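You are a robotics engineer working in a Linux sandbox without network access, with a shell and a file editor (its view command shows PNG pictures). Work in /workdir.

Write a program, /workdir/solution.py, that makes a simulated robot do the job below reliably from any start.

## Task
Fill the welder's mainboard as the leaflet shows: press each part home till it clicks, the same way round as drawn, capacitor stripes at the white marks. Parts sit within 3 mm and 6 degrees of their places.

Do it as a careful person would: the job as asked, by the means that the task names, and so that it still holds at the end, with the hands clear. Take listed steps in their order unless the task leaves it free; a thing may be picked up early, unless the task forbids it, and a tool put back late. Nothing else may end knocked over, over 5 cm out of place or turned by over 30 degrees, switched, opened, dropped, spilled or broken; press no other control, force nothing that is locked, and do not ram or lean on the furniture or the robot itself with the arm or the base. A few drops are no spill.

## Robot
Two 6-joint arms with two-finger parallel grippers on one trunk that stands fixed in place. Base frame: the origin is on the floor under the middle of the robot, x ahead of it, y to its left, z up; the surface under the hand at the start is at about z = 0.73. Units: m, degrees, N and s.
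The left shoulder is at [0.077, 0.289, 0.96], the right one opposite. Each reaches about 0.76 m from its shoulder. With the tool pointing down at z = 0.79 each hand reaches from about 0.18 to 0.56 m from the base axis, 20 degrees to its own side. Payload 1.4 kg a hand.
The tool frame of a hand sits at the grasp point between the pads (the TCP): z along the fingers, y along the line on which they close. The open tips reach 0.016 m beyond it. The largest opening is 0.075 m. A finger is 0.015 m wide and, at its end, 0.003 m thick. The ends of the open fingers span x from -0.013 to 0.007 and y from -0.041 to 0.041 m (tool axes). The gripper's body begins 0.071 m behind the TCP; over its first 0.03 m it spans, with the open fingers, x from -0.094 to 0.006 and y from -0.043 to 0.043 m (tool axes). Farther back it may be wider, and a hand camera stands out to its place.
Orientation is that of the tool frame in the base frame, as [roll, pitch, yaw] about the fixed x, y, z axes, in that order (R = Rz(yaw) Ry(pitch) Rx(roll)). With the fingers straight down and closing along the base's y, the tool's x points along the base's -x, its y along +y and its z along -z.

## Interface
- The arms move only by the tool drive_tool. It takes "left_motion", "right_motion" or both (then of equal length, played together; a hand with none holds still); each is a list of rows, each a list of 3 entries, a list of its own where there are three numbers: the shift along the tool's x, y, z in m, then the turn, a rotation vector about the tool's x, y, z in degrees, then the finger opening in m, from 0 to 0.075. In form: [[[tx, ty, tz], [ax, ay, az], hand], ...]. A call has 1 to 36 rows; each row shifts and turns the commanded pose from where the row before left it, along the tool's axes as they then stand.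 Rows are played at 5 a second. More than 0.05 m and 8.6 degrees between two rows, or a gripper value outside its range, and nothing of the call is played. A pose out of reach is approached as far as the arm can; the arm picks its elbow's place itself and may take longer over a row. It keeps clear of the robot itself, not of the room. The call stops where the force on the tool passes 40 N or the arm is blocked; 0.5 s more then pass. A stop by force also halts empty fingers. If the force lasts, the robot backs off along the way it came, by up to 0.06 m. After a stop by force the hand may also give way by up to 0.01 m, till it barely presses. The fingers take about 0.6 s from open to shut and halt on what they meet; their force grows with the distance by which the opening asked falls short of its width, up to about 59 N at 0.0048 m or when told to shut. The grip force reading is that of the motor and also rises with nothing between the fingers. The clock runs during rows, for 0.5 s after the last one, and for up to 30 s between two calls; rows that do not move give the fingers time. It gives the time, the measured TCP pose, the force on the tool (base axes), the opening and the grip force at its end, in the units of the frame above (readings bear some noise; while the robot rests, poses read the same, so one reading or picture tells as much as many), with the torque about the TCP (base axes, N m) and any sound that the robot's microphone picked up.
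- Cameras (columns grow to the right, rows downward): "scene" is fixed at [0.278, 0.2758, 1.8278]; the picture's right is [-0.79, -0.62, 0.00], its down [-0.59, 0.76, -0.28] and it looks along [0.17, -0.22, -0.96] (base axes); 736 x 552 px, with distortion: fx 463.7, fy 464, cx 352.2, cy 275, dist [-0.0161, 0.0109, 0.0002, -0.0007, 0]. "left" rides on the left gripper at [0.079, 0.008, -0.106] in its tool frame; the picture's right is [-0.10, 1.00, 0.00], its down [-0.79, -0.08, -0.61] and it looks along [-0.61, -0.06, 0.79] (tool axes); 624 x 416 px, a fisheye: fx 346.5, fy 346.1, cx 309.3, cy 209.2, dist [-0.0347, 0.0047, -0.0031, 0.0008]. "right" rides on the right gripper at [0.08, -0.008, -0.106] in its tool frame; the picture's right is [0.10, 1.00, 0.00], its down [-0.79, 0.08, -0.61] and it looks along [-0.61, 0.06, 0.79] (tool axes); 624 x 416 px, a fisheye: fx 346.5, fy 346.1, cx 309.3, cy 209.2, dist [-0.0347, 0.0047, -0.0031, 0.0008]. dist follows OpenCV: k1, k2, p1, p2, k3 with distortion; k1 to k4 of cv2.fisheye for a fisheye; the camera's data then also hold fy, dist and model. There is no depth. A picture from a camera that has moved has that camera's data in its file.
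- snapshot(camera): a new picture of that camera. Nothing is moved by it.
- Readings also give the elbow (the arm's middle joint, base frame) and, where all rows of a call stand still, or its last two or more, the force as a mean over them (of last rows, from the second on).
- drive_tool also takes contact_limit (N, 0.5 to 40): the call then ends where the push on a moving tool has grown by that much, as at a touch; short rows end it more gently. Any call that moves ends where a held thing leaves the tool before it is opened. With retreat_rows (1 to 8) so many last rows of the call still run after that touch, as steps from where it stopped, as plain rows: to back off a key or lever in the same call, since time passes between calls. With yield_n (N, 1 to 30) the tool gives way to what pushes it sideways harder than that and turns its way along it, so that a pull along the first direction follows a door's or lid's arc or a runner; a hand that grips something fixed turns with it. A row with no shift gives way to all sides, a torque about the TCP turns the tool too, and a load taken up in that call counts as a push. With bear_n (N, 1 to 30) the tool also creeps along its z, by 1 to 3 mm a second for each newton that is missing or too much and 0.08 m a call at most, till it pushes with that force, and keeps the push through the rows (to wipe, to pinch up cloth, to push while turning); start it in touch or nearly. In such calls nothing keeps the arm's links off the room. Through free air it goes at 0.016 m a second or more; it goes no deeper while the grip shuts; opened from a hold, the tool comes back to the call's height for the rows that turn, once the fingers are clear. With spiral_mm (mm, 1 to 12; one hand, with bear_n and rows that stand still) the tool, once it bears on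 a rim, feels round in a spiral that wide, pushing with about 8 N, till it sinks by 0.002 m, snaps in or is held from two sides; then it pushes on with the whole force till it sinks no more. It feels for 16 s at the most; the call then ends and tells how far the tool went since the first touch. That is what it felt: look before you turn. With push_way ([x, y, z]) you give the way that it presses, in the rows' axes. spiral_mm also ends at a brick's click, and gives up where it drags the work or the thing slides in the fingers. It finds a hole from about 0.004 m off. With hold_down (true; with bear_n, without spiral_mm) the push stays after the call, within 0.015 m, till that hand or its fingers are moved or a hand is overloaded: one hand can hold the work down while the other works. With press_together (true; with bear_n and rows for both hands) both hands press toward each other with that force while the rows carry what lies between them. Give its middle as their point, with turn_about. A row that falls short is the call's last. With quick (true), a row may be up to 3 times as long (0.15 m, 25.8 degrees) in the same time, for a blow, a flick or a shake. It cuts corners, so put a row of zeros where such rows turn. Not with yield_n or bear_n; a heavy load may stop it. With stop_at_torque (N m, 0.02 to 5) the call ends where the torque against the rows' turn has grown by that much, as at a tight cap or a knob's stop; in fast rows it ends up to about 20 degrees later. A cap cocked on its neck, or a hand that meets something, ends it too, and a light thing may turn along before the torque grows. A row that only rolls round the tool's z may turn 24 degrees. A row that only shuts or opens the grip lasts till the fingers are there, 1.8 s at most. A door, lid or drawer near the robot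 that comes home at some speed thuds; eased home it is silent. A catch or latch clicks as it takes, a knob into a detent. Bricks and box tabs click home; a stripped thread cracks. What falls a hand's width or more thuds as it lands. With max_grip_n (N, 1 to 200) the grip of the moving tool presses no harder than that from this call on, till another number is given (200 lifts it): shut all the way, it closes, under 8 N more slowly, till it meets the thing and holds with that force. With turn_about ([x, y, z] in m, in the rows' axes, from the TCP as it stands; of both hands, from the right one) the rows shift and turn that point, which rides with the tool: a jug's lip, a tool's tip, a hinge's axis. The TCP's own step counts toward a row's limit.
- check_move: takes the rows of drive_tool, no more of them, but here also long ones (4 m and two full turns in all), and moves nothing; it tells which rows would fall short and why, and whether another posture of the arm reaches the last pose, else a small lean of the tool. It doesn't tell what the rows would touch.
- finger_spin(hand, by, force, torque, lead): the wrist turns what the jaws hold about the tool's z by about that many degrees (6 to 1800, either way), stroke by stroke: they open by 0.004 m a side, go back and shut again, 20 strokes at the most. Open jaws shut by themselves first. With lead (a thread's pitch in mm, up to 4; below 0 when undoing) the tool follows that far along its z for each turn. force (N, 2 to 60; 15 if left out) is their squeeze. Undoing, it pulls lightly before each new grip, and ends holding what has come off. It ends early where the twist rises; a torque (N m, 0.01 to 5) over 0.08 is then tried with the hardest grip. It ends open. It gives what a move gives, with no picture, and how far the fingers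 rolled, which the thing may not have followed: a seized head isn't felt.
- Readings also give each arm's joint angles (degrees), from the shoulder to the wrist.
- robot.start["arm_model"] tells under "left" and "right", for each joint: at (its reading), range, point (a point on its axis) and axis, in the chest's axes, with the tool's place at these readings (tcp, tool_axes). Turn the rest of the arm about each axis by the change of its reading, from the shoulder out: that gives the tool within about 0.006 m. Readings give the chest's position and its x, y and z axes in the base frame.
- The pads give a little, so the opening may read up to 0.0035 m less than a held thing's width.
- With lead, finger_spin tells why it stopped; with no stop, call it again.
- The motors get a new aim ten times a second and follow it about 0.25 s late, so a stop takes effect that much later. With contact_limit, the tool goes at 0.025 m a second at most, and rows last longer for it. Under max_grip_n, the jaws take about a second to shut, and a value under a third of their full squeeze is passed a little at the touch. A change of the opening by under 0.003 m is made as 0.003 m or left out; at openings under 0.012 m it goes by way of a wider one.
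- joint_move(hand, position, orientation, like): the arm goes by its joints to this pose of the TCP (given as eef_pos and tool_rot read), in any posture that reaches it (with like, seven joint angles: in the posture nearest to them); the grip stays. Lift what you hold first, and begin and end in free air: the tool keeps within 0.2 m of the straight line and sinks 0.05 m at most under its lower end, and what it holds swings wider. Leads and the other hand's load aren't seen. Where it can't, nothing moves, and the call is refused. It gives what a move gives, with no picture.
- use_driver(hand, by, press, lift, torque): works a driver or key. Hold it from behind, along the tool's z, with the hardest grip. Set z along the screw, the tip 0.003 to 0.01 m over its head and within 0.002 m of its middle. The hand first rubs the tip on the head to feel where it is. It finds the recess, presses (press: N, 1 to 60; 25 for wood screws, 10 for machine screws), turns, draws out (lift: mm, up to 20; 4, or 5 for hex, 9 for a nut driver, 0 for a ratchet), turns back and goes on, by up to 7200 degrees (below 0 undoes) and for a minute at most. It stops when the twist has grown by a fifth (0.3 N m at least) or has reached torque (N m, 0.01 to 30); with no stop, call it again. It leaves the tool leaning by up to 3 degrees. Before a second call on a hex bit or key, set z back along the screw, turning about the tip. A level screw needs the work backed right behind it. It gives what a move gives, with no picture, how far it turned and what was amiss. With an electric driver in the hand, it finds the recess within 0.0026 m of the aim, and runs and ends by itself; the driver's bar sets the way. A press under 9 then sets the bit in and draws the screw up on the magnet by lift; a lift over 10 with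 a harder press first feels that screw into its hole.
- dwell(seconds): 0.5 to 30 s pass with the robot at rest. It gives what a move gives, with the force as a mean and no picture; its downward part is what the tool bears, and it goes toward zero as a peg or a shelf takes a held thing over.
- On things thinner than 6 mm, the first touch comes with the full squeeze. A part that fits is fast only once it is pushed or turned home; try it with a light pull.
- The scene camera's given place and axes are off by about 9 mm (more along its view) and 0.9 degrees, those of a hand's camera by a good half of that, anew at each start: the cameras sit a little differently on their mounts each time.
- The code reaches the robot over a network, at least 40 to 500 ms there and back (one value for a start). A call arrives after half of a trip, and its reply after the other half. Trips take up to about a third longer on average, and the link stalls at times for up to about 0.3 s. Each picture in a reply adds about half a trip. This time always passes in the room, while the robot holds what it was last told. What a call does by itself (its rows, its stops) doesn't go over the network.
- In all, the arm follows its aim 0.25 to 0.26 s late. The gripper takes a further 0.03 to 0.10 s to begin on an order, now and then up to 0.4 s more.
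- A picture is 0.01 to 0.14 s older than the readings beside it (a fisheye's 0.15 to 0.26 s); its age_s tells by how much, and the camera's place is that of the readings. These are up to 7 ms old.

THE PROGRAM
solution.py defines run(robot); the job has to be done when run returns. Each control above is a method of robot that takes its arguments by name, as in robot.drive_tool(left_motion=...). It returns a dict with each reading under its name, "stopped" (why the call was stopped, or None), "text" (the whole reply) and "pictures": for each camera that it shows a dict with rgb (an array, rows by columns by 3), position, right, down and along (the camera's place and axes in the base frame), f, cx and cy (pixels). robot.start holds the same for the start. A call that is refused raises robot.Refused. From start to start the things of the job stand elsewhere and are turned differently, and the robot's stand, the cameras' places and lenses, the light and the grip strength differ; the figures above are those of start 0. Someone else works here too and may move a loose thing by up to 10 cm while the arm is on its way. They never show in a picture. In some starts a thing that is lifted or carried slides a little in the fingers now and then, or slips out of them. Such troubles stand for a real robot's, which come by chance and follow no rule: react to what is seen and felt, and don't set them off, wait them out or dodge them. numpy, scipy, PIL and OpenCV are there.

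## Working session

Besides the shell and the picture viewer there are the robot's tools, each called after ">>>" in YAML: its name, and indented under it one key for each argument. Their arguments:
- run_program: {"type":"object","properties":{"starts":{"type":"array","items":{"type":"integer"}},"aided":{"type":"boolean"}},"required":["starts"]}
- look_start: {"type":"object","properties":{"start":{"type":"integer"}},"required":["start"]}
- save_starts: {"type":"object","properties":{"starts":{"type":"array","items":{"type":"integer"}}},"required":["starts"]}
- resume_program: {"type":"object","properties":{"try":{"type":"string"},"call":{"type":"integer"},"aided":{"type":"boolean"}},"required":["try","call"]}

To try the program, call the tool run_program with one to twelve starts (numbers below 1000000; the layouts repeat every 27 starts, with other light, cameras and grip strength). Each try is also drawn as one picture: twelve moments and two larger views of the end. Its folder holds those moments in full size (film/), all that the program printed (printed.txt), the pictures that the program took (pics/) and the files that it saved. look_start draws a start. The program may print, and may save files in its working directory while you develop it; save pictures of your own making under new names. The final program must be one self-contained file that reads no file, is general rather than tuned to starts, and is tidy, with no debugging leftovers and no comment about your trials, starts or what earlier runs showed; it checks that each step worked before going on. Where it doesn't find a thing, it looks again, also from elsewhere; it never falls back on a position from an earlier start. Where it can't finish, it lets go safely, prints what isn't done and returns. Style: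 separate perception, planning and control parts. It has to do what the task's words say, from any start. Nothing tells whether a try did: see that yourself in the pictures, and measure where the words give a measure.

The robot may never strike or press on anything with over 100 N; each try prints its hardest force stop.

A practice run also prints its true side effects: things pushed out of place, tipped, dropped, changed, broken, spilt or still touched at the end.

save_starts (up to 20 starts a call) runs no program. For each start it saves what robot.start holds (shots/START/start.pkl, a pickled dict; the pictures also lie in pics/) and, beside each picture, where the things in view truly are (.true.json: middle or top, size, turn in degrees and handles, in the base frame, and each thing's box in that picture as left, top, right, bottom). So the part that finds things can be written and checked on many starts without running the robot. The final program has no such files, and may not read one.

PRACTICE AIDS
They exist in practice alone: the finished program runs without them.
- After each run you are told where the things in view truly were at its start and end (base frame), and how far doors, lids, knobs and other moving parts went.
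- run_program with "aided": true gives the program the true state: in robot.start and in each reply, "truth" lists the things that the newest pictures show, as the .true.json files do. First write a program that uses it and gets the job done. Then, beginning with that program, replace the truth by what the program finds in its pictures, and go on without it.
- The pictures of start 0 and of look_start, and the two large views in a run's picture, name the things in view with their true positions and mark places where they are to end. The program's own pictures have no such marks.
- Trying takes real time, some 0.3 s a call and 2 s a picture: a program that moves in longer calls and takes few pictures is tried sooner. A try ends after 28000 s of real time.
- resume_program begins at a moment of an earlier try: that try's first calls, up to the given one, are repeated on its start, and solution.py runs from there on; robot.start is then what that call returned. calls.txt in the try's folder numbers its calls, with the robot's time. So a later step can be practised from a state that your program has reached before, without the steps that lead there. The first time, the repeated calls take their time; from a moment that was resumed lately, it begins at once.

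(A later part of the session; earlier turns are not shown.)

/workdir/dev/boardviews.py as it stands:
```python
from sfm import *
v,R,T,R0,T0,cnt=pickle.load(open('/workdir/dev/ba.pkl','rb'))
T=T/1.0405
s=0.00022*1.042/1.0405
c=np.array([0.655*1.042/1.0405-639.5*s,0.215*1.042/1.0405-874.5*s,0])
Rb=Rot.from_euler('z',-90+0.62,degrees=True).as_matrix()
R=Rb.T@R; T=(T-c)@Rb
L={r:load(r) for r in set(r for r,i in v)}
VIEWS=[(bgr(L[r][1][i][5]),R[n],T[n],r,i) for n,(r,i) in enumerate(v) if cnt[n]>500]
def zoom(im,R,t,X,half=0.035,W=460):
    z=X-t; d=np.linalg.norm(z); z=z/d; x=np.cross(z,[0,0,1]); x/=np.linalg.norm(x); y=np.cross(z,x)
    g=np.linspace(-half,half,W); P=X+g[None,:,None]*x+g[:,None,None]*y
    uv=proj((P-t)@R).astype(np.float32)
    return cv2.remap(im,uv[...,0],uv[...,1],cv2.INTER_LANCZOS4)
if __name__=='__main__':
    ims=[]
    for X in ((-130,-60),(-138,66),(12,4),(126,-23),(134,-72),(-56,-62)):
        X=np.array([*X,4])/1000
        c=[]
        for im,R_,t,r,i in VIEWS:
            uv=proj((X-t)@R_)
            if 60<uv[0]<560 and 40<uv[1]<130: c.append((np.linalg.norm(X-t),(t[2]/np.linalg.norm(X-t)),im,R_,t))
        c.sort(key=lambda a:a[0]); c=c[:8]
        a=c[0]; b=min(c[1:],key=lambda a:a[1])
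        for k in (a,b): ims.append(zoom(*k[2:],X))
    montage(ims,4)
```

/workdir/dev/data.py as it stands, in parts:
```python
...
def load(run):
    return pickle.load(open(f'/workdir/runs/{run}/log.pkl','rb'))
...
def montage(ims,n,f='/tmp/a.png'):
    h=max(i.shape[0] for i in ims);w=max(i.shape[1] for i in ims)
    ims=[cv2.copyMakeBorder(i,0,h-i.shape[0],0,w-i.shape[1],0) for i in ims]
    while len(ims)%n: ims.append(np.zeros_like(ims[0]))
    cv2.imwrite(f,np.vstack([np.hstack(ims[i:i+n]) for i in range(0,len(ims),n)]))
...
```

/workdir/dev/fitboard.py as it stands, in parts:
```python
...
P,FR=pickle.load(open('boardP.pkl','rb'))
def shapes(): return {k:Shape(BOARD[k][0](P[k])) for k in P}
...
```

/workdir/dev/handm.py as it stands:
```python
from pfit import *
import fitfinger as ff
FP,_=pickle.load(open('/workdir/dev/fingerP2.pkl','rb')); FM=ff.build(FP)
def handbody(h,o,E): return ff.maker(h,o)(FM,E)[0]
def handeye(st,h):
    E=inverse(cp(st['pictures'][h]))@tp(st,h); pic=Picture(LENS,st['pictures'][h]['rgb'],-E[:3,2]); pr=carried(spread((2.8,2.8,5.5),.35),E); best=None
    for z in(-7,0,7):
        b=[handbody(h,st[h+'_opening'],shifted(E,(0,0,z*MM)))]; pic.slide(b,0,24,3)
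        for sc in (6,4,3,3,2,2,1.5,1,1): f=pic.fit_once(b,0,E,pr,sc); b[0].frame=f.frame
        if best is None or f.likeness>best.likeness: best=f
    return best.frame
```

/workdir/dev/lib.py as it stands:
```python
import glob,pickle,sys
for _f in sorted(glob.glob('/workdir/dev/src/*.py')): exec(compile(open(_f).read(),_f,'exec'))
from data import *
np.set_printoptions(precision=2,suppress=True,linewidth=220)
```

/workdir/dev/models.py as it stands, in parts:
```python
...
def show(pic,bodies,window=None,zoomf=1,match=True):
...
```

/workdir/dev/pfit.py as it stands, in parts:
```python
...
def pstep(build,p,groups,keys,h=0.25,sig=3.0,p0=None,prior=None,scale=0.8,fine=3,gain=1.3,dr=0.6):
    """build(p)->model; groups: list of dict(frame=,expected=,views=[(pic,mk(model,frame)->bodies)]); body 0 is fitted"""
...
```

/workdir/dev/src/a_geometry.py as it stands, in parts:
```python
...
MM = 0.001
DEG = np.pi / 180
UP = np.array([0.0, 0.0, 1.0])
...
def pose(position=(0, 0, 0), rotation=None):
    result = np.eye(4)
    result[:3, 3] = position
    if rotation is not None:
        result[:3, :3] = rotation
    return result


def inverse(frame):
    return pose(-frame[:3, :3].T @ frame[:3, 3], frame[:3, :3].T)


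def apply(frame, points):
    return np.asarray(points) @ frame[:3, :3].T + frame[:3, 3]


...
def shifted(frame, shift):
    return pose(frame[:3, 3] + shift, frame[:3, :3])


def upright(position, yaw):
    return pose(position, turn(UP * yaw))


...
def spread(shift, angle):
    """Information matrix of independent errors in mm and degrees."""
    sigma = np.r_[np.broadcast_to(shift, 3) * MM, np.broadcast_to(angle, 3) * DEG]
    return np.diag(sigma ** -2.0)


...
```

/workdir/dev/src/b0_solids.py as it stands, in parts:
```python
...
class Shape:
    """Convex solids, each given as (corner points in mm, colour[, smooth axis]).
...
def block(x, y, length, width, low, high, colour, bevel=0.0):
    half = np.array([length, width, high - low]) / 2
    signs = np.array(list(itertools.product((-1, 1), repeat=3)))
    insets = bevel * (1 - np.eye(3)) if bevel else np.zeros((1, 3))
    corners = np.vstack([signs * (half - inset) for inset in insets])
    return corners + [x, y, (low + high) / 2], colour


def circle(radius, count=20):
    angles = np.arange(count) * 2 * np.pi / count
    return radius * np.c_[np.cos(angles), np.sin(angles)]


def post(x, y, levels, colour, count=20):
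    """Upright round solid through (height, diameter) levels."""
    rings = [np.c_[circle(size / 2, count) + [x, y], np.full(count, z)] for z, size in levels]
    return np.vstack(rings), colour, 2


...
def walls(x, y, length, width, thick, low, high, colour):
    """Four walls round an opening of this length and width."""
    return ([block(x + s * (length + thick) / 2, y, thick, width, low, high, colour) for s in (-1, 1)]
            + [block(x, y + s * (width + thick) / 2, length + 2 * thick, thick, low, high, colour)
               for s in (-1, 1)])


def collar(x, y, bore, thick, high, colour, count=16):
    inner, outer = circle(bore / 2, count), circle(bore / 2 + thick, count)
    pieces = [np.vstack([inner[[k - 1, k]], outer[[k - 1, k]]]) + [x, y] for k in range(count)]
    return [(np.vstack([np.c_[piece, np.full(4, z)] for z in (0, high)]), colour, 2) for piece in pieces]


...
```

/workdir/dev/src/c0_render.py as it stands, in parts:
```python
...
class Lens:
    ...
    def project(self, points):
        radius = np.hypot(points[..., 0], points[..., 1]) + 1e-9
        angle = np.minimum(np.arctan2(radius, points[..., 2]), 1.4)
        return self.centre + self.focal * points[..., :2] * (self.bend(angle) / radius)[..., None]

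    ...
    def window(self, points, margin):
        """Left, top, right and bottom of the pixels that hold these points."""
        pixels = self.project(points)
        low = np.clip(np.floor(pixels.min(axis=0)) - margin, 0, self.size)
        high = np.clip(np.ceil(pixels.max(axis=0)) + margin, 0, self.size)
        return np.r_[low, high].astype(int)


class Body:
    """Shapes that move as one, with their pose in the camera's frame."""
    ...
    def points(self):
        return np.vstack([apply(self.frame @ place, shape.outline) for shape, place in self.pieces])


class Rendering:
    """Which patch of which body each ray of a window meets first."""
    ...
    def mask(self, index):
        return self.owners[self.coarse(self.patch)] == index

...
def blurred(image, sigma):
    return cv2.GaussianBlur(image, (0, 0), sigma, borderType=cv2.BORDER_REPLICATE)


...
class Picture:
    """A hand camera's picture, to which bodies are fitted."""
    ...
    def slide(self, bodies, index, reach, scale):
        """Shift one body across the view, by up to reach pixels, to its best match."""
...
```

View /tmp/a.png

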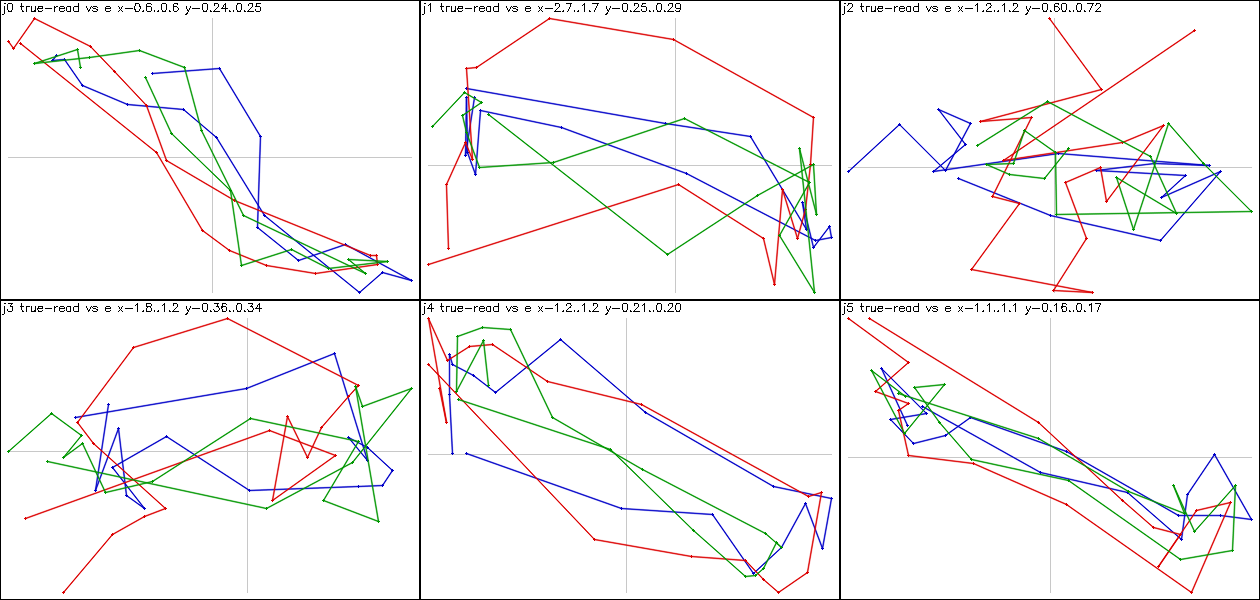

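```bash
cd /workdir/dev; cat > partm.py <<'E'
from handm import *
DARK=(42,42,42);SILVER=(190,195,195);CHIP=(45,50,58);GREEN=(70,140,95);OLIVE=(110,100,50)
def foot(p,n): return [block(0,0,p['fl'],p['fw'],0,p['fh'],DARK)]+[block(x,0,p['pw'],p['fw']+.3,p['p0'],p['p1'],MAT) for x in row(n,p['pp'])]
def F(fl,fw,pp,**k): return dict(fl=fl,fw=fw,fh=6,pw=3,p0=.6,p1=4,pp=pp,**k)
def cap(p):
    D,H=p['D'],p['H']; a=np.linspace(-1,1,4)*np.arcsin(p['sw']/D)
    st=[(r*np.sin(t),-r*np.cos(t),z) for t in a for r,z in((D/2+.25,p['s0']),(D/2+.25,H-p['b']),(D/2-p['b'],H+.15),(p['d']/2,H+.15),(p['d']/2,p['s0']))]
    return [post(0,0,[(0,D-2*p['b0']),(p['b0'],D),(H-p['b'],D),(H,D-2*p['b'])],CAPB,28),post(0,0,[(H-1,p['d']),(H+.1,p['d'])],SILVER,24),(st,WHITE,2)]
CAPB=(40,55,110)
def trafo(p): return foot(p,4)+[block(0,0,p['L'],p['W'],p['fh'],p['ph'],DARK),block(0,0,p['cl'],p['cw'],p['ph'],p['H'],GREY),block(0,0,p['yl'],p['yw'],p['y0'],p['y1'],YELLOW,p['yb'])]
def choke(p):
    o=foot(p,3)+[block(0,0,p['L'],p['W'],p['fh'],p['ph'],DARK)]; n=16; c=circle(1,10)
    ring=lambda t,r,w:np.c_[(p['R']+r*c[:,0])*np.sin(t),w*c[:,1],p['zc']-(p['R']+r*c[:,0])*np.cos(t)]
    for k in range(n):
        g=k in(0,n-1); r,w=(p['r']-p['g'],p['w']-p['g']) if g else (p['r'],p['w'])
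        o.append((np.vstack([ring(2*np.pi*(k+j)/n,r,w) for j in(0,1)]),GREEN if g else WIRE))
    return o
WIRE=(150,110,60)
def relay(p): return foot(p,3)+[block(0,0,p['L'],p['W'],p['fh'],p['H'],WHITE,p['b'])]
def diode(p): return foot(p,3)+[block(0,0,p['L'],p['W'],p['fh'],p['bh'],DARK,p['b']),block(0,0,p['tl'],p['tw'],p['bh']-1,p['H'],SILVER),post(0,0,[(p['H']-1,p['sd']),(p['H']+p['sh'],p['sd'])],(150,145,125),10)]
def sink(p):
    H=p['H']; o=walls(0,0,p['il'],p['iw'],p['t'],0,H,BRASS)
    for s in(-1,1):
        o+=[block(x,s*(p['W']/2+p['iw']/2+p['t'])/2,p['ft'],p['W']/2-p['iw']/2-p['t'],0,H,BRASS) for x in row(4,p['px'])]
        o+=[block(s*(p['L']/2+p['il']/2+p['t'])/2,y,p['L']/2-p['il']/2-p['t'],p['ft'],0,H,BRASS) for y in row(3,p['py'])]
    return o
def card(p): return foot(p,6)+[block(0,0,p['bl'],p['bw'],p['fh'],p['ph'],DARK),block(0,p['cy'],p['L'],p['ct'],p['c0'],p['H'],RED),
    block(p['yx'],(p['cy']+p['yf'])/2,p['yl'],p['cy']-p['yf'],p['y0'],p['y1'],YELLOW,1)]+[block(p['kx'],(p['cy']+p['kf'])/2,p['kl'],p['cy']-p['kf'],z-p['kh']/2,z+p['kh']/2,CHIP) for z in(p['k0'],p['k1'])]
def fuse(p): return [rod(-p['bl']/2,p['bl']/2,p['D']/2,p['d'],WHITE)]+[rod(s*p['bl']/2,s*p['L']/2,p['D']/2,p['D'],(150,160,165)) for s in(-1,1)]
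def cover(p): return walls(0,0,p['L']-2*p['t'],p['W']-2*p['t'],p['t'],0,p['H'],AMBER)+[block(0,0,p['L']-2*p['t'],p['W']-2*p['t'],p['H']-2,p['H'],(185,180,140))]
def snub(p): return foot(p,4)+[block(0,0,p['L'],p['W'],p['fh'],p['H'],YELLOW,p['b'])]
def term(n,col):
    return lambda p:foot(p,n)+[block(0,0,p['L'],p['W'],p['fh'],p['H'],col,p['b'])]+[s for x in row(n,p['sp']) for s in(post(x,p['sy'],[(p['H']-1,p['sd']),(p['H']+p['sh'],p['sd'])],(185,185,175),10),block(x,-p['W']/2,p['hw'],.4,p['h0'],p['h1'],CHIP))]
PARTS={'bus capacitor':(cap,dict(D=35,H=50,b=1.5,b0=1,d=28,sw=12,s0=1)),
'auxiliary transformer':(trafo,F(37,30,8.1,L=44,W=36,ph=8.5,cl=42,cw=14,H=43,yl=27,yw=32,y0=13,y1=39,yb=4)),
'mains choke':(choke,F(29,16,9.6,L=36,W=22,ph=8.5,R=12.3,r=6,w=7,zc=27.5,g=1)),
'plug-in relay':(relay,F(24,18,7.6,L=30,W=24,H=34,b=1.5)),
'diode bridge':(diode,F(28,22,8.9,L=34,W=28,bh=16.5,b=1.5,tl=30,tw=24,H=17.5,sd=6,sh=1.2)),
'clip-on heat sink':(sink,dict(H=36,L=32,W=20,il=17.5,iw=6.5,t=2.5,ft=1.5,px=7,py=4.5)),
'gate driver card':(card,F(48,11,6.2,bl=50,bw=13,ph=9,cy=4,L=54,ct=1.8,c0=9,H=44,yx=-13,yl=18,yf=-5,y0=15,y1=31,kx=13,kl=17,kf=-1,kh=9,k0=18,k1=31)),
'board fuse':(fuse,dict(L=38,D=10,d=10,bl=21)),
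'fuse cover':(cover,dict(L=56,W=54,H=24,t=2)),
'snubber capacitor':(snub,F(34,13,7.2,L=40,W=19,H=34,b=2)),
'teal':(term(4,(50,175,155)),F(38,13,8.1,L=42,W=17,H=22,b=1.2,sp=10,sy=2.5,sd=5.5,sh=1,hw=6.5,h0=9,h1=15)),
'orange':(term(2,(225,120,55)),F(18,13,11.4,L=22,W=17,H=22,b=1.2,sp=10,sy=2.5,sd=5.5,sh=1,hw=6.5,h0=9,h1=15))}
I4=np.eye(4)
def partparams():
    import os
    P={k:dict(v[1]) for k,v in PARTS.items()}
    if os.path.exists('/workdir/dev/partP.pkl'):
        for k,p in pickle.load(open('/workdir/dev/partP.pkl','rb')).items(): P[k].update({a:b for a,b in p.items() if a in P[k]})
    return P
def panel(pic,b,n=200):
    w=pic.lens.window(b[0].points(),8); a,m,o=show(pic,b,w,n/max(w[2:]-w[:2])); return [a,m,o]
E
cat > partviews.py <<'E'
# collect fitted views of parts from the 006 runs
from partm import *
L={r:load(r) for r in('006_start0','006_start1','006_start4')}; HE=pickle.load(open('he006.pkl','rb')); P=partparams(); SH={k:Shape(PARTS[k][0](P[k])) for k in P}
RNG={'teal':((78,110,60),(95,255,255)),'orange':((6,150,120),(15,255,255)),'snubber capacitor':((20,150,90),(30,255,255))}
V={k:[] for k in P}
for r in L:
    for i,(h,tag,p,Rc,rep,pic_) in enumerate(L[r][1]):
        if 'board'==str(tag)[:5] and tag!='board fuse': continue
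        C=tp(rep,h)@inverse(HE[r,h]); pic=Picture(LENS,pic_['rgb'],C[2,:3]); hb=handbody(h,rep[h+'_opening'],HE[r,h]); cand=[]
        for th in rep['truth']:
            if th['name'] in P and th['tilt']<3: cand.append((th['name'],[upright(th['centre'][:2]+[.73],th['yaw']*DEG)],30))
        hsv=cv2.cvtColor(bgr(pic_),cv2.COLOR_BGR2HSV)
        for k,(a,b) in RNG.items():
            n,lab,st,ce=cv2.connectedComponentsWithStats(cv2.inRange(hsv,a,b))
            for j in range(1,n):
                if st[j,4]>400 and h=='right':
                    d=C[:3,:3]@LENS.ray(ce[j]); X=C[:3,3]+d*(.748-C[2,3])/d[2]
                    if abs(X[1])>.2 or X[0]<.42: cand.append((k,[upright([X[0],X[1],.73],y*DEG) for y in(-120,-100,-80,-60)],6))
        for k,Ws,reach in cand:
            x=apply(inverse(C)@Ws[0],[0,0,.015]); uv=LENS.project(x)
            if not(40<uv[0]<584 and 35<uv[1]<300 and np.linalg.norm(x)<.3): continue
            best=None
            for W in Ws:
                b=[Body([(SH[k],I4)],inverse(C)@W),hb]; pic.slide(b,0,reach,3); f=pic.fit(b,0,spread(8,(2,2,15)),(4,3,2,1.5,1,1))
                if best is None or f.likeness>best.likeness: best=f
            b[0].frame=best.frame; w=LENS.window(b[0].points(),2)
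            if (w[2:]-w[:2]).min()<12: continue
            vis=Rendering(LENS,b,w,pic.up,1).mask(0).sum()/max(1,Rendering(LENS,b[:1],w,pic.up,1).mask(0).sum())
            if vis>.85: V[k].append(dict(run=r,i=i,frame=best.frame,expected=best.frame,like=best.likeness,d=np.linalg.norm(x),hand=h,opening=rep[h+'_opening'],E=HE[r,h],rgb=pic_['rgb'],up=C[2,:3]))
ims=[]
for k,v in V.items():
    v.sort(key=lambda a:a['d']-.3*a['like']); print(k,len(v),np.array([a['like'] for a in v[:14]]))
    a=v[0]; ims+=panel(Picture(LENS,a['rgb'],a['up']),[Body([(SH[k],I4)],a['frame'])],190)
pickle.dump({k:v[:16] for k,v in V.items()},open('partV.pkl','wb')); montage(ims,9)
E
OMP_NUM_THREADS=1 python3 partviews.py && echo ok
```

```text
bus capacitor 34 [0.98 0.95 0.97 0.91 0.94 0.95 0.93 0.93 0.97 0.93 0.97 0.88 0.92 0.95]
auxiliary transformer 13 [0.94 0.92 0.91 0.89 0.87 0.94 0.91 0.94 0.9  0.93 0.92 0.88 0.89]
mains choke 19 [0.77 0.68 0.71 0.8  0.63 0.6  0.79 0.75 0.7  0.73 0.72 0.87 0.68 0.66]
plug-in relay 23 [0.97 0.97 0.97 0.96 0.97 0.97 0.96 0.87 0.94 0.96 0.94 0.89 0.94 0.9 ]
diode bridge 12 [0.97 0.97 0.95 0.98 0.96 0.98 0.97 0.96 0.96 0.97 0.97 0.98]
clip-on heat sink 32 [0.96 0.97 0.95 0.96 0.94 0.95 0.97 0.96 0.96 0.97 0.96 0.94 0.97 0.96]
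gate driver card 33 [0.89 0.89 0.92 0.92 0.95 0.88 0.91 0.91 0.89 0.89 0.91 0.89 0.92 0.88]
board fuse 26 [0.88 0.86 0.82 0.78 0.81 0.83 0.79 0.81 0.81 0.65 0.76 0.62 0.83 0.85]
fuse cover 7 [0.96 0.97 0.97 0.97 0.95 0.95 0.91]
snubber capacitor 58 [0.94 0.9  0.93 0.93 0.93 0.85 0.91 0.93 0.93 0.88 0.93 0.91 0.89 0.79]
teal 7 [0.9  0.94 0.93 0.93 0.94 0.95 0.94]
orange 7 [0.95 0.94 0.95 0.94 0.96 0.95 0.95]
ok
```

View /tmp/a.png

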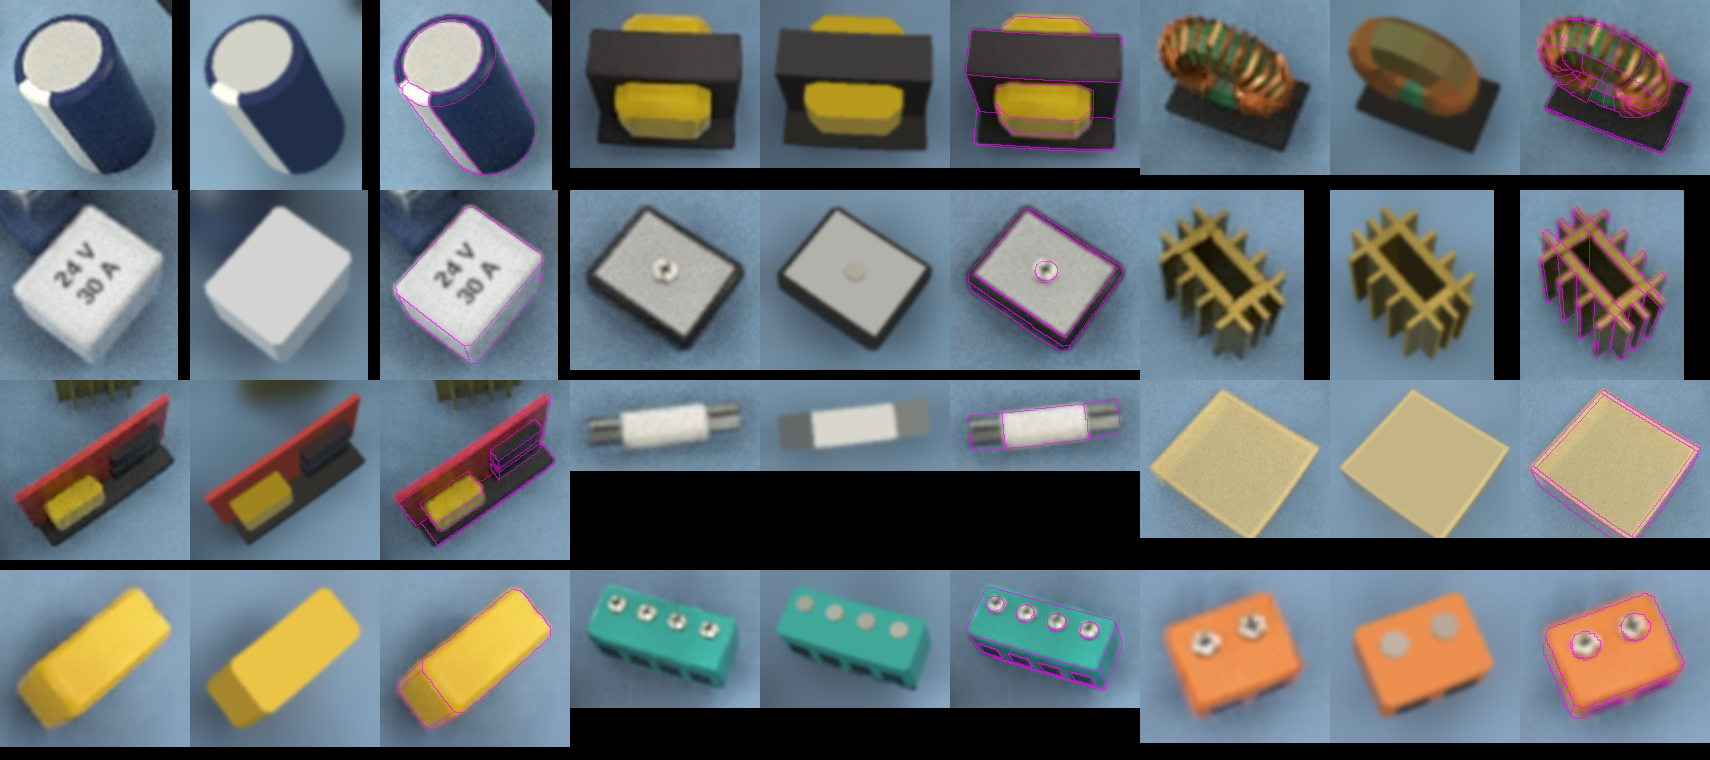

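```bash
cd /workdir/dev; cat > fitparts.py <<'E'
from partm import *
import time
V=pickle.load(open(sys.argv[2] if len(sys.argv)>2 else 'partV.pkl','rb')); P=partparams(); names=[k for k in P if len(sys.argv)<4 or any(a in k for a in sys.argv[3:])]
FIX={'bus capacitor':'D H','auxiliary transformer':'L','mains choke':'','plug-in relay':'L','diode bridge':'L','clip-on heat sink':'H','gate driver card':'L','board fuse':'L','fuse cover':'L','snubber capacitor':'L','teal':'sp','orange':'sp'}
for k in names:
    G=[]
    for a in V[k]:
        hb=handbody(a['hand'],a['opening'],a['E'])
        G.append(dict(frame=a['frame'],expected=a['expected'],views=[(Picture(LENS,a['rgb'],a['up']),lambda M,f,hb=hb:[Body([(M,I4)],f),hb])]))
    keys=[j for j in P[k] if j not in FIX[k].split()+['pp','pw','p0','p1']]
    for it in range(int(sys.argv[1])):
        P[k],sd,c=pstep(lambda p:Shape(PARTS[k][0](p)),P[k],G,keys,h=.25,sig=1.5,p0=PARTS[k][1],prior=spread(5,(2,2,5)),scale=1.2 if it<2 else .8,gain=1.4,dr=1)
    for a,g in zip(V[k],G): a['frame']=g['frame']
    print(k,round(c,2),fmt({j:v for j,v in P[k].items() if j not in('pp','pw','p0','p1')},sd),flush=True)
    Q=partparams(); Q[k]=P[k]; pickle.dump(Q,open('partP.pkl','wb'))
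E
OMP_NUM_THREADS=1 timeout 570 python3 fitparts.py 6; cat fitboard.txt
```

```text
bus capacitor 0.66 D=35.00 H=50.00 b=0.82 b0=0.25 d=27.95 sw=13.65 s0=0.88
auxiliary transformer 0.9 fl=37.72 fw=29.15 fh=5.76 L=44.00 W=35.72 ph=6.16 cl=42.77 cw=14.98 H=41.07 yl=27.08 yw=34.04 y0=11.18 y1=37.50 yb=4.00
mains choke 1.65 fl=30.55~0.22 fw=16.64 fh=5.45 L=36.06 W=21.88 ph=6.90 R=12.15 r=6.29 w=6.55 zc=27.77 g=0.75
plug-in relay 1.23 fl=24.30 fw=18.52 fh=4.36 L=30.00 W=23.77 H=32.10 b=0.85
diode bridge 0.77 fl=28.18~0.16 fw=22.63 fh=5.25 L=34.00 W=27.80 bh=18.70 b=1.45 tl=29.61 tw=23.33 H=18.98 sd=7.19 sh=0.66
clip-on heat sink 1.07 H=36.00 L=31.85 W=20.34 il=16.76 iw=5.79 t=2.84 ft=1.43 px=6.97 py=4.96
gate driver card 0.85 fl=48.58 fw=10.84 fh=5.47 bl=51.80 bw=12.96 ph=9.72 cy=2.71 L=54.00 ct=2.14 c0=9.60 H=43.83 yx=-12.02 yl=18.28 yf=-5.17 y0=12.66 y1=28.53 kx=13.07 kl=18.03 kf=-1.15 kh=13.13~0.17 k0=19.05~0.15 k1=27.11
board fuse 1.28 L=38.00 D=9.61 d=9.16 bl=21.57
fuse cover 0.28 L=56.00 W=54.18 H=20.94 t=2.60
snubber capacitor 1.09 fl=34.62~0.16 fw=12.61 fh=4.34 L=40.00 W=18.59 H=32.77 b=1.81
teal 0.71 fl=37.54~0.15 fw=13.32 fh=3.47 L=41.67 W=17.84 H=20.54 b=0.83 sp=10.00 sy=2.73 sd=5.87 sh=1.08 hw=6.65 h0=7.09 h1=14.11
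orange 0.98 fl=14.40~0.26 fw=12.31 fh=6.61~0.20 L=21.64 W=17.34 H=23.00~0.19 b=0.98 sp=10.00 sy=2.69 sd=5.17 sh=1.12 hw=6.66~0.30 h0=10.20~0.31 h1=14.73~0.32
frame 15 1.44 L=339.74 W=200.22 ri=101.13 ro=105.53 RL=369.44 rb=-4.43 rt=1.72 li=94.29 lt=-2.76 bi=165.36 bo=194.84 BW=227.18 tz=-32.00 bt=-25.55 wi=158.24~0.23 wo=170.18 WW=204.43~0.21
K1 20 1.26 x=-140.00 y=4.00 L=29.66 W=23.80 t=2.13 h=4.99 cw=2.81 cl=12.13 pitch=7.65
K2 20 1.2 x=-92.00 y=4.00 L=29.68 W=23.91 t=2.19 h=5.17 cw=2.97 cl=12.30 pitch=7.67
D1 20 1.15 x=-40.00 y=4.00 L=33.58 W=27.69 t=2.17 h=5.22 cw=3.02 cl=15.01 pitch=8.93
T1 20 1.03 x=78.00 y=66.00 L=43.15 W=35.44 t=1.87 h=5.24 cw=2.91 cl=20.33 pitch=8.12
L1 20 1.33 x=138.00 y=66.00 L=35.29 W=21.58 t=1.84 h=5.22 cw=2.44 cl=11.18~0.21 pitch=9.58
G1 20 1.49 x=126.00 y=17.00 L=54.20 W=17.08 t=2.72 h=4.98 cw=2.71 cl=6.91 pitch=6.15
G2 20 1.59 x=126.00 y=-23.00 L=54.34 W=17.25 t=2.71 h=4.74 cw=2.89 cl=6.41 pitch=6.15
C5 20 1.17 x=-56.00 y=-62.00 L=39.82 W=18.98 t=2.32 h=5.28 cw=2.99 cl=8.78 pitch=7.24
C6 20 1.04 x=2.00 y=-62.00 L=39.63 W=18.88 t=2.23 h=5.13 cw=3.00 cl=8.48 pitch=7.25
X1 20 1.41 x=68.00 y=-72.00 L=43.83 W=18.95 t=2.55 h=5.53 cw=3.07 cl=8.93 pitch=8.11
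X2 20 1.61 x=134.00 y=-72.00 L=24.04 W=19.06 t=2.68 h=5.61 cw=2.96 cl=9.36 pitch=11.37
F 20 0.95 x=-130.00 y=-60.00 L=49.80 W=47.64 h=3.05 dx=14.01 dy=13.48 cw=6.89 gap=11.07 t=2.15 fl=5.85 top=11.72
C1 20 1.68 x=-138.00 y=66.00 D=41.35 t=2.53 h=6.66 my=25.03 mw=12.00 ml=7.89 ty=20.51 tw=11.27 tl=1.61 t0=1.83 t1=8.30
C2 20 1.53 x=-86.00 y=66.00 D=41.40 t=2.56 h=6.94 my=25.08 mw=12.28 ml=7.79 ty=20.32 tw=11.49 tl=1.64 t0=1.78 t1=8.12
C3 20 1.56 x=-34.00 y=66.00 D=41.39 t=2.58 h=6.78 my=25.14 mw=12.05 ml=7.76 ty=20.32 tw=11.39 tl=1.77 t0=1.80 t1=8.11
C4 20 1.51 x=18.00 y=66.00 D=41.20 t=2.52 h=6.80 my=25.10 mw=12.33 ml=7.87 ty=20.12 tw=11.47 tl=1.77 t0=1.61 t1=7.94
Q1 20 0.99 x=12.00 y=4.00 L=15.78 W=4.77 h=20.73
Q2 20 0.85 x=60.00 y=4.00 L=15.68 W=4.85 h=20.73
```

```bash
cd /workdir/dev; cat > /tmp/v.py <<'E'
import sys,os; sys.path.insert(0,'/workdir/dev'); os.chdir('/workdir/dev')
from fitboard import *
import lib
HE=pickle.load(open('he006.pkl','rb')); sh=shapes()
def mkpaint(g,bl,sharp=0):
    def paint(self,colours):
        image=np.take(colours,self.patch,axis=0)
        if self.backdrop is not None: image+=self.backdrop*(self.patch==0)[...,None]
        image=np.maximum(image,1)**g
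        if self.fine>1: image=cv2.resize(image,None,fx=1/self.fine,fy=1/self.fine,interpolation=cv2.INTER_AREA)
        return blurred(image,bl)**(1/g)
    return paint
for run in L:
 for h in ('right',):
  out=[]
  for g,bl in ((1,.5),(1,.7),(1,.9),(1,1.1),(2.2,.5),(2.2,.7),(2.2,.9),(2.2,1.1)):
    Rendering.paint=mkpaint(g,bl); o=[]
    for k in('L1','G2'):
        X=np.array([P[k]['x'],P[k]['y'],3])*MM
        c=sorted((np.linalg.norm(apply(F,X)),n) for n,F in enumerate(FR) if VIEWS[n][3]==run and L[run][1][VIEWS[n][4]][0]==h and 40<LENS.project(apply(F,X))[0]<584 and 25<LENS.project(apply(F,X))[1]<170)[:4]
        G=[dict(frame=FR[n],expected=FR[n],views=[(Picture(LENS,VIEWS[n][0][:,:,::-1],FR[n][:3,2]),lambda M,f:[Body([(M,I4)],f),Body([(sh['frame'],I4)],f)])]) for d,n in c]
        p=P[k]
        for it in range(3): p,sd,cost=pstep(lambda p:Shape(BOARD[k][0](p)),p,G,['L','W','t'],prior=spread(.3,.1),gain=1.6,scale=.5)
        o+=[p['L'],p['W'],p['t'],cost]
    print(run,h,g,bl,np.array(o))
E
OMP_NUM_THREADS=1 python3 /tmp/v.py
```

```text
006_start4 right 1 0.5 [35.19 21.82  1.95  1.28 54.43 17.32  2.92  1.37]
006_start4 right 1 0.7 [35.25 21.9   1.97  1.11 54.35 17.28  2.9   1.24]
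006_start4 right 1 0.9 [35.29 21.88  1.92  1.01 54.3  17.22  2.81  1.27]
006_start4 right 1 1.1 [35.32 21.8   1.85  0.97 54.21 17.08  2.66  1.39]
006_start4 right 2.2 0.5 [35.36 21.83  2.01  1.22 54.24 17.14  2.76  1.36]
006_start4 right 2.2 0.7 [35.53 21.98  2.1   1.06 53.94 16.96  2.59  1.24]
006_start4 right 2.2 0.9 [35.67 22.12  2.23  0.99 53.75 16.74  2.37  1.29]
006_start4 right 2.2 1.1 [35.8  22.23  2.31  0.98 53.59 16.55  2.11  1.44]
006_start0 right 1 0.5 [35.4  21.66  2.06  1.39 54.44 17.27  2.86  1.42]
006_start0 right 1 0.7 [35.4  21.73  2.09  1.21 54.3  17.14  2.78  1.29]
006_start0 right 1 0.9 [35.39 21.7   2.04  1.09 54.11 17.02  2.66  1.38]
006_start0 right 1 1.1 [35.43 21.64  1.96  1.03 54.   16.89  2.51  1.53]
006_start0 right 2.2 0.5 [35.46 21.63  2.05  1.33 54.22 17.09  2.69  1.41]
006_start0 right 2.2 0.7 [35.6  21.73  2.12  1.16 53.93 16.84  2.47  1.32]
006_start0 right 2.2 0.9 [35.81 21.92  2.2   1.08 53.69 16.6   2.22  1.45]
006_start0 right 2.2 1.1 [36.01 22.06  2.27  1.07 53.39 16.3   1.93  1.61]
006_start1 right 1 0.5 [35.18 21.74  2.    1.11 54.41 17.27  2.87  1.62]
006_start1 right 1 0.7 [35.23 21.8   2.04  0.96 54.41 17.19  2.83  1.5 ]
006_start1 right 1 0.9 [35.26 21.81  2.04  0.89 54.26 17.    2.66  1.55]
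006_start1 right 1 1.1 [35.31 21.77  1.99  0.85 54.29 16.88  2.49  1.7 ]
006_start1 right 2.2 0.5 [35.22 21.71  2.01  1.1  54.3  17.17  2.75  1.6 ]
006_start1 right 2.2 0.7 [35.33 21.82  2.08  0.98 54.14 16.94  2.55  1.53]
006_start1 right 2.2 0.9 [35.52 21.97  2.18  0.93 53.88 16.61  2.22  1.65]
006_start1 right 2.2 1.1 [35.68 22.1   2.24  0.95 53.64 16.38  1.95  1.86]
```

```bash
cd /workdir/dev
cat > src/b1_shapes.py <<'E'


MAT, PCB, NAVY = (125, 160, 195), (45, 135, 70), (55, 75, 120)
BLACK, DARK, GREY, CHIP = (48, 48, 47), (40, 40, 40), (66, 66, 66), (45, 50, 58)
WHITE, METAL, SILVER, NICKEL = (215, 215, 212), (195, 195, 195), (190, 195, 195), (150, 160, 165)
GOLD, BRASS, COPPER, WIRE = (170, 135, 60), (175, 150, 70), (170, 85, 35), (150, 110, 60)
TEAL, ORANGE, YELLOW, RED = (50, 170, 152), (220, 118, 52), (215, 178, 45), (175, 50, 45)
BLUE, GREEN, AMBER, HAZE = (48, 66, 125), (70, 140, 95), (215, 195, 125), (188, 182, 142)


def foot(length, width, pins, pitch):
    """The plug under a part; its bright pins mirror the mat."""
    return ([block(0, 0, length, width, 0, 6, DARK)]
            + [block(x, 0, 3, width + 0.3, 0.6, 4, MAT) for x in row(pins, pitch)])


def fuse():
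    return [rod(-10.8, 10.8, 5, 9.4, WHITE)] + [rod(s * 10.8, s * 19, 5, 9.7, NICKEL) for s in (-1, 1)]


def cover():
    return walls(0, 0, 51, 49, 2.55, 0, 23, AMBER) + [block(0, 0, 51, 49, 21, 23, HAZE)]


def bridge():
    return foot(28, 22, 3, 8.9) + [
        block(0, 0, 34, 27.8, 6, 19, DARK, 1.4), block(0, 0, 29.6, 23.4, 18, 19.3, SILVER),
        post(0, 0, [(18, 7), (20, 7)], NICKEL, 10)]


def relay():
    return foot(24, 18, 3, 7.6) + [block(0, 0, 30, 23.8, 6, 33.8, WHITE, 0.9)]


def terminal(poles, colour):
    length = 10 * poles + 1.7
    solids = foot(length - 3.7, 13, poles, 11.4 if poles == 2 else 8.1)
    solids.append(block(0, 0, length, 17.7, 6, 23, colour, 0.9))
    for x in row(poles, 10):
        solids += [post(x, 2.7, [(22, 5.6), (24.1, 5.6)], SILVER, 10), block(x, -8.85, 6.6, 0.4, 9.6, 16.5, CHIP)]
    return solids


def snubber():
    return foot(34, 13, 4, 7.2) + [block(0, 0, 40, 18.6, 6, 34.2, YELLOW, 1.8)]


def heat_sink():
    solids = walls(0, 0, 16.8, 5.8, 2.85, 0, 36, BRASS)
    for side in (-1, 1):
        solids += [block(x, side * 7.96, 1.45, 4.42, 0, 36, BRASS) for x in row(4, 7)]
        solids += [block(side * 13.6, y, 4.7, 1.45, 0, 36, BRASS) for y in row(3, 5)]
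    return solids


def gate_card():
    return foot(48, 11, 6, 6.2) + [
        block(0, 0, 51.8, 13, 6, 10, DARK), block(0, 2.7, 54, 2.1, 10, 44, RED),
        block(-12, -1.25, 18.2, 7.9, 13, 28.8, YELLOW, 1), block(13, 0.8, 18, 3.8, 13, 34, CHIP)]


def choke():
    def section(step, size):
        across, angle = circle(size, 10), step * np.pi / 8
        radius = 12.15 + across[:, 0]
        return np.c_[radius * np.sin(angle), 1.04 * across[:, 1], 28.2 - radius * np.cos(angle)]

    solids = foot(30, 16, 3, 9.6) + [block(0, 0, 36, 22, 6, 7.8, DARK)]
    for k in range(16):
        size, colour = (5.55, GREEN) if k in (0, 15) else (6.3, WIRE)
        solids.append((np.vstack([section(k, size), section(k + 1, size)]), colour))
    return solids


def transformer():
    return foot(38, 30, 4, 8.1) + [
        block(0, 0, 44, 35.8, 6, 8, DARK), block(0, 0, 42.8, 15, 8, 42.9, GREY),
        block(0, 0, 27, 34, 13, 39.3, YELLOW, 4)]


def capacitor():
    profile = ((17.75, 0.8), (17.75, 49.2), (16.7, 50.15), (14, 50.15), (14, 0.8))
    stripe = [(r * np.sin(a), -r * np.cos(a), z) for a in row(4, 0.267) for r, z in profile]
    return [post(0, 0, [(0, 34.4), (0.4, 35), (49.2, 35), (50, 33.4)], BLUE, 28),
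            post(0, 0, [(49, 28), (50.1, 28)], SILVER, 24), (stripe, WHITE, 2)]


def socket(length, width, pins, pitch, colour=BLACK):
    """Socket for a foot of this size."""
    thick = 2.2 if colour == BLACK else 2.65
    length, width = length + 5.85 - 2 * thick, width + 5.95 - 2 * thick
    return (walls(0, 0, length, width, thick, 0, 5.1, colour) + [block(0, 0, length, width, 0, 0.3, (85, 85, 88))]
            + [block(x, 0, 2.95, 0.63 * width, 0, 0.5, GOLD) for x in row(pins, pitch)])


def ring():
    marks = [block(0, -25.1, 12.1, 7.8, 0, 0.1, WHITE), block(0, -20.3, 11.4, 1.7, 1.8, 8.1, WHITE)]
    return collar(0, 0, 36.2, 2.55, 6.8, BLACK) + marks


def transistor():
    return [block(0, 0, 15.7, 4.8, 0, 20.7, BLACK)]


def fuse_plate():
    return [block(0, 0, 49.8, 47.7, 0, 3, BLACK)]


def fuse_clips():
    return [solid for x in (-14, 14) for solid in (
        block(x, 0, 6.9, 11.1, 3, 5.9, COPPER), *(block(x, y, 6.9, 2.15, 3, 11.7, COPPER) for y in (-6.6, 6.6)))]


def cradle():
    """The bare board, in its rails on two end stands."""
    solids = [block(0, 0, 339.9, 200.2, -1.6, 0, PCB)]
    for s in (-1, 1):
        solids += [block(0, s * 103.3, 369.5, 4.4, -6, 1.7, METAL), block(0, s * 97.7, 369.5, 6.8, -6, -2.5, METAL),
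                   block(s * 180, 0, 29.6, 227, -32, -25.5, NAVY), block(s * 164.2, 0, 12, 204.4, -25.5, -6, NAVY)]
    return solids


def finger(side, barred):
    """One finger with its pad at y = 0; one of the two carries a cross bar."""
    def level(z, near, far, inner, outer, edge):
        return [(near, side * inner, z), (near, side * outer, z), (far, side * edge, z), (far, side * (edge + 3), z)]

    levels = [level(16, 6.5, -6.2, 0, 2.7, 0), level(-11.3, 7.2, -28.6, 0.3, 6.8, 0.5),
              level(-25, 7.5, -41.3, 1.5, 12, 1.55), level(-53, 8.2, -67.4, 2.5, 22.7, 3.2),
              [(x, side * y, -62.1) for x in (8, -90) for y in (3.9, 23.1)]]
    solids = [(lower + upper, GREY, 2) for lower, upper in zip(levels, levels[1:])]
    if barred:
        solids += [block(-41, side * 13.5, 98, 19.2, -69.8, -62.1, GREY),
                   block(0.55, side * -15.35, 13.4, 38.5, -75, -63.4, GREY)]
    return solids


class Gripper:
    """The shapes of one hand, in its tool frame."""

    def __init__(self, hand):
        barred = 1 if hand == "left" else -1
        self.fingers = {side: Shape(finger(side, side == barred)) for side in (-1, 1)}
        self.palm = Shape([block(-38.5, 0, 89, 74.8, -95, -75.9, GREY)])

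    def pieces(self, opening):
        fingers = [(shape, pose((0, side * opening / 2, 0))) for side, shape in self.fingers.items()]
        return fingers + [(self.palm, np.eye(4))]


class Kind:
    """A kind of part: x runs along it, z up from its foot, and its front faces -y.

    size: its outer measures; tips: how far above its foot the fingers end;
    rim and home: its foot's height over the board as it enters, and when seated;
    keyed: it has a front; hollow: it goes over its socket, not into it.
    """

    def __init__(self, name, solids, size, tips, rim=5, home=0, keyed=False, hollow=False, is_round=False):
        self.name, self.shape = name, Shape(solids)
        self.size = np.array(size) * MM
        self.tips, self.rim, self.home = tips * MM, rim * MM, home * MM
        self.keyed, self.hollow, self.is_round = keyed, hollow, is_round
        self.middle = UP * self.size[2] / 2


FUSE = Kind("fuse", fuse(), (38, 10, 10), 1.5, rim=9, home=5.9)
COVER = Kind("fuse cover", cover(), (56, 54, 24), 5, rim=3, hollow=True)
BRIDGE = Kind("diode bridge", bridge(), (34, 28, 19), 5)
RELAY = Kind("relay", relay(), (30, 24, 34), 10)
TERMINAL_4 = Kind("four-way terminal", terminal(4, TEAL), (42, 18, 23), 6, keyed=True)
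TERMINAL_2 = Kind("two-way terminal", terminal(2, ORANGE), (22, 18, 23), 6, keyed=True)
SNUBBER = Kind("snubber", snubber(), (40, 19, 34), 10)
HEAT_SINK = Kind("heat sink", heat_sink(), (32, 20, 36), 10, rim=21, hollow=True)
CARD = Kind("gate card", gate_card(), (54, 13, 44), 14, keyed=True)
CHOKE = Kind("choke", choke(), (37, 22, 46), 15)
TRANSFORMER = Kind("transformer", transformer(), (44, 36, 43), 14)
CAPACITOR = Kind("capacitor", capacitor(), (35, 35, 50), 20, rim=7, keyed=True, is_round=True)


class Place:
    """Where a part belongs: mm to the right of the board's middle, and away from the robot."""

    def __init__(self, label, kind, right, away, solids):
        self.label, self.kind, self.shape = label, kind, Shape(solids)
        self.frame = pose((right * MM, away * MM, 0))
        self.seat = shifted(self.frame, UP * kind.home)


LEAFLET = [
    Place("F1", FUSE, -130, -46.5, fuse_clips()),
    Place("F2", FUSE, -130, -73.5, fuse_clips()),
    Place("F1 F2", COVER, -130, -60, fuse_plate()),
    Place("D1", BRIDGE, -40, 4, socket(28, 22, 3, 8.9)),
    Place("K2", RELAY, -92, 4, socket(24, 18, 3, 7.65)),
    Place("K1", RELAY, -140, 4, socket(24, 18, 3, 7.65)),
    Place("X1", TERMINAL_4, 68, -72, socket(38, 13, 4, 8.1, TEAL)),
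    Place("X2", TERMINAL_2, 134, -72, socket(18, 13, 2, 11.4, ORANGE)),
    Place("C5", SNUBBER, -56, -62, socket(34, 13, 4, 7.25)),
    Place("C6", SNUBBER, 2, -62, socket(34, 13, 4, 7.25)),
    Place("Q1", HEAT_SINK, 12, 4, transistor()),
    Place("Q2", HEAT_SINK, 60, 4, transistor()),
    Place("G1", CARD, 126, 17, socket(48.4, 11.2, 6, 6.15, WHITE)),
    Place("G2", CARD, 126, -23, socket(48.4, 11.2, 6, 6.15, WHITE)),
    Place("L1", CHOKE, 138, 66, socket(29.6, 15.8, 3, 9.6)),
    Place("T1", TRANSFORMER, 78, 66, socket(37.6, 29.7, 4, 8.1)),
    Place("C4", CAPACITOR, 18, 66, ring()),
    Place("C3", CAPACITOR, -34, 66, ring()),
    Place("C2", CAPACITOR, -86, 66, ring()),
    Place("C1", CAPACITOR, -138, 66, ring()),
]
CRADLE = Shape(cradle())
BOARD_HEIGHT = 32 * MM
E
ls /workdir/runs/004_start0/pics | head -30; cat leaf.py
```

```text
000_left.json
000_left.png
000_right.json
000_right.png
000_scene.json
000_scene.png
003_left.json
003_left.png
006_left.json
006_left.png
010_left.json
010_left.png
013_left.json
013_left.png
017_left.json
017_left.png
020_left.json
020_left.png
023_left.json
023_left.png
027_left.json
027_left.png
030_right.json
030_right.png
034_right.json
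034_right.png
037_right.json
037_right.png
041_right.json
041_right.png
import cv2,glob,numpy as np,json,sys
sys.path.insert(0,'dev')
def undist(f,zoom=2.0,W=1000,H=760,pitch=12):
    im=cv2.imread(f); c=json.load(open(f[:-4]+'.json'))
    K=np.array([[c['f'],0,c['cx']],[0,c['fy'],c['cy']],[0,0,1.]])
    P=np.array([[346*zoom,0,W/2],[0,346*zoom,H/2],[0,0,1.]])
    R=cv2.Rodrigues(np.array([-np.radians(pitch),0,0]))[0]
    m=cv2.fisheye.initUndistortRectifyMap(K,np.array(c['dist']),R,P,(W,H),cv2.CV_32FC1)
    return cv2.rotate(cv2.remap(im,*m,cv2.INTER_LANCZOS4),cv2.ROTATE_180)
f=sorted(glob.glob('runs/004_start0/pics/*.png'))
f=[x for x in f if '.png' in x][3:]
print(f)
ims=[undist(f[i],1.9,1000,640,10) for i in (1,2,3,5)]
cv2.imwrite('/tmp/a.png',np.vstack([np.hstack(ims[:2]),np.hstack(ims[2:4])]))
ims=[undist(f[i],1.9,1000,640,10) for i in (10,12,13,14)]
cv2.imwrite('/tmp/b.png',np.vstack([np.hstack(ims[:2]),np.hstack(ims[2:4])]))
```

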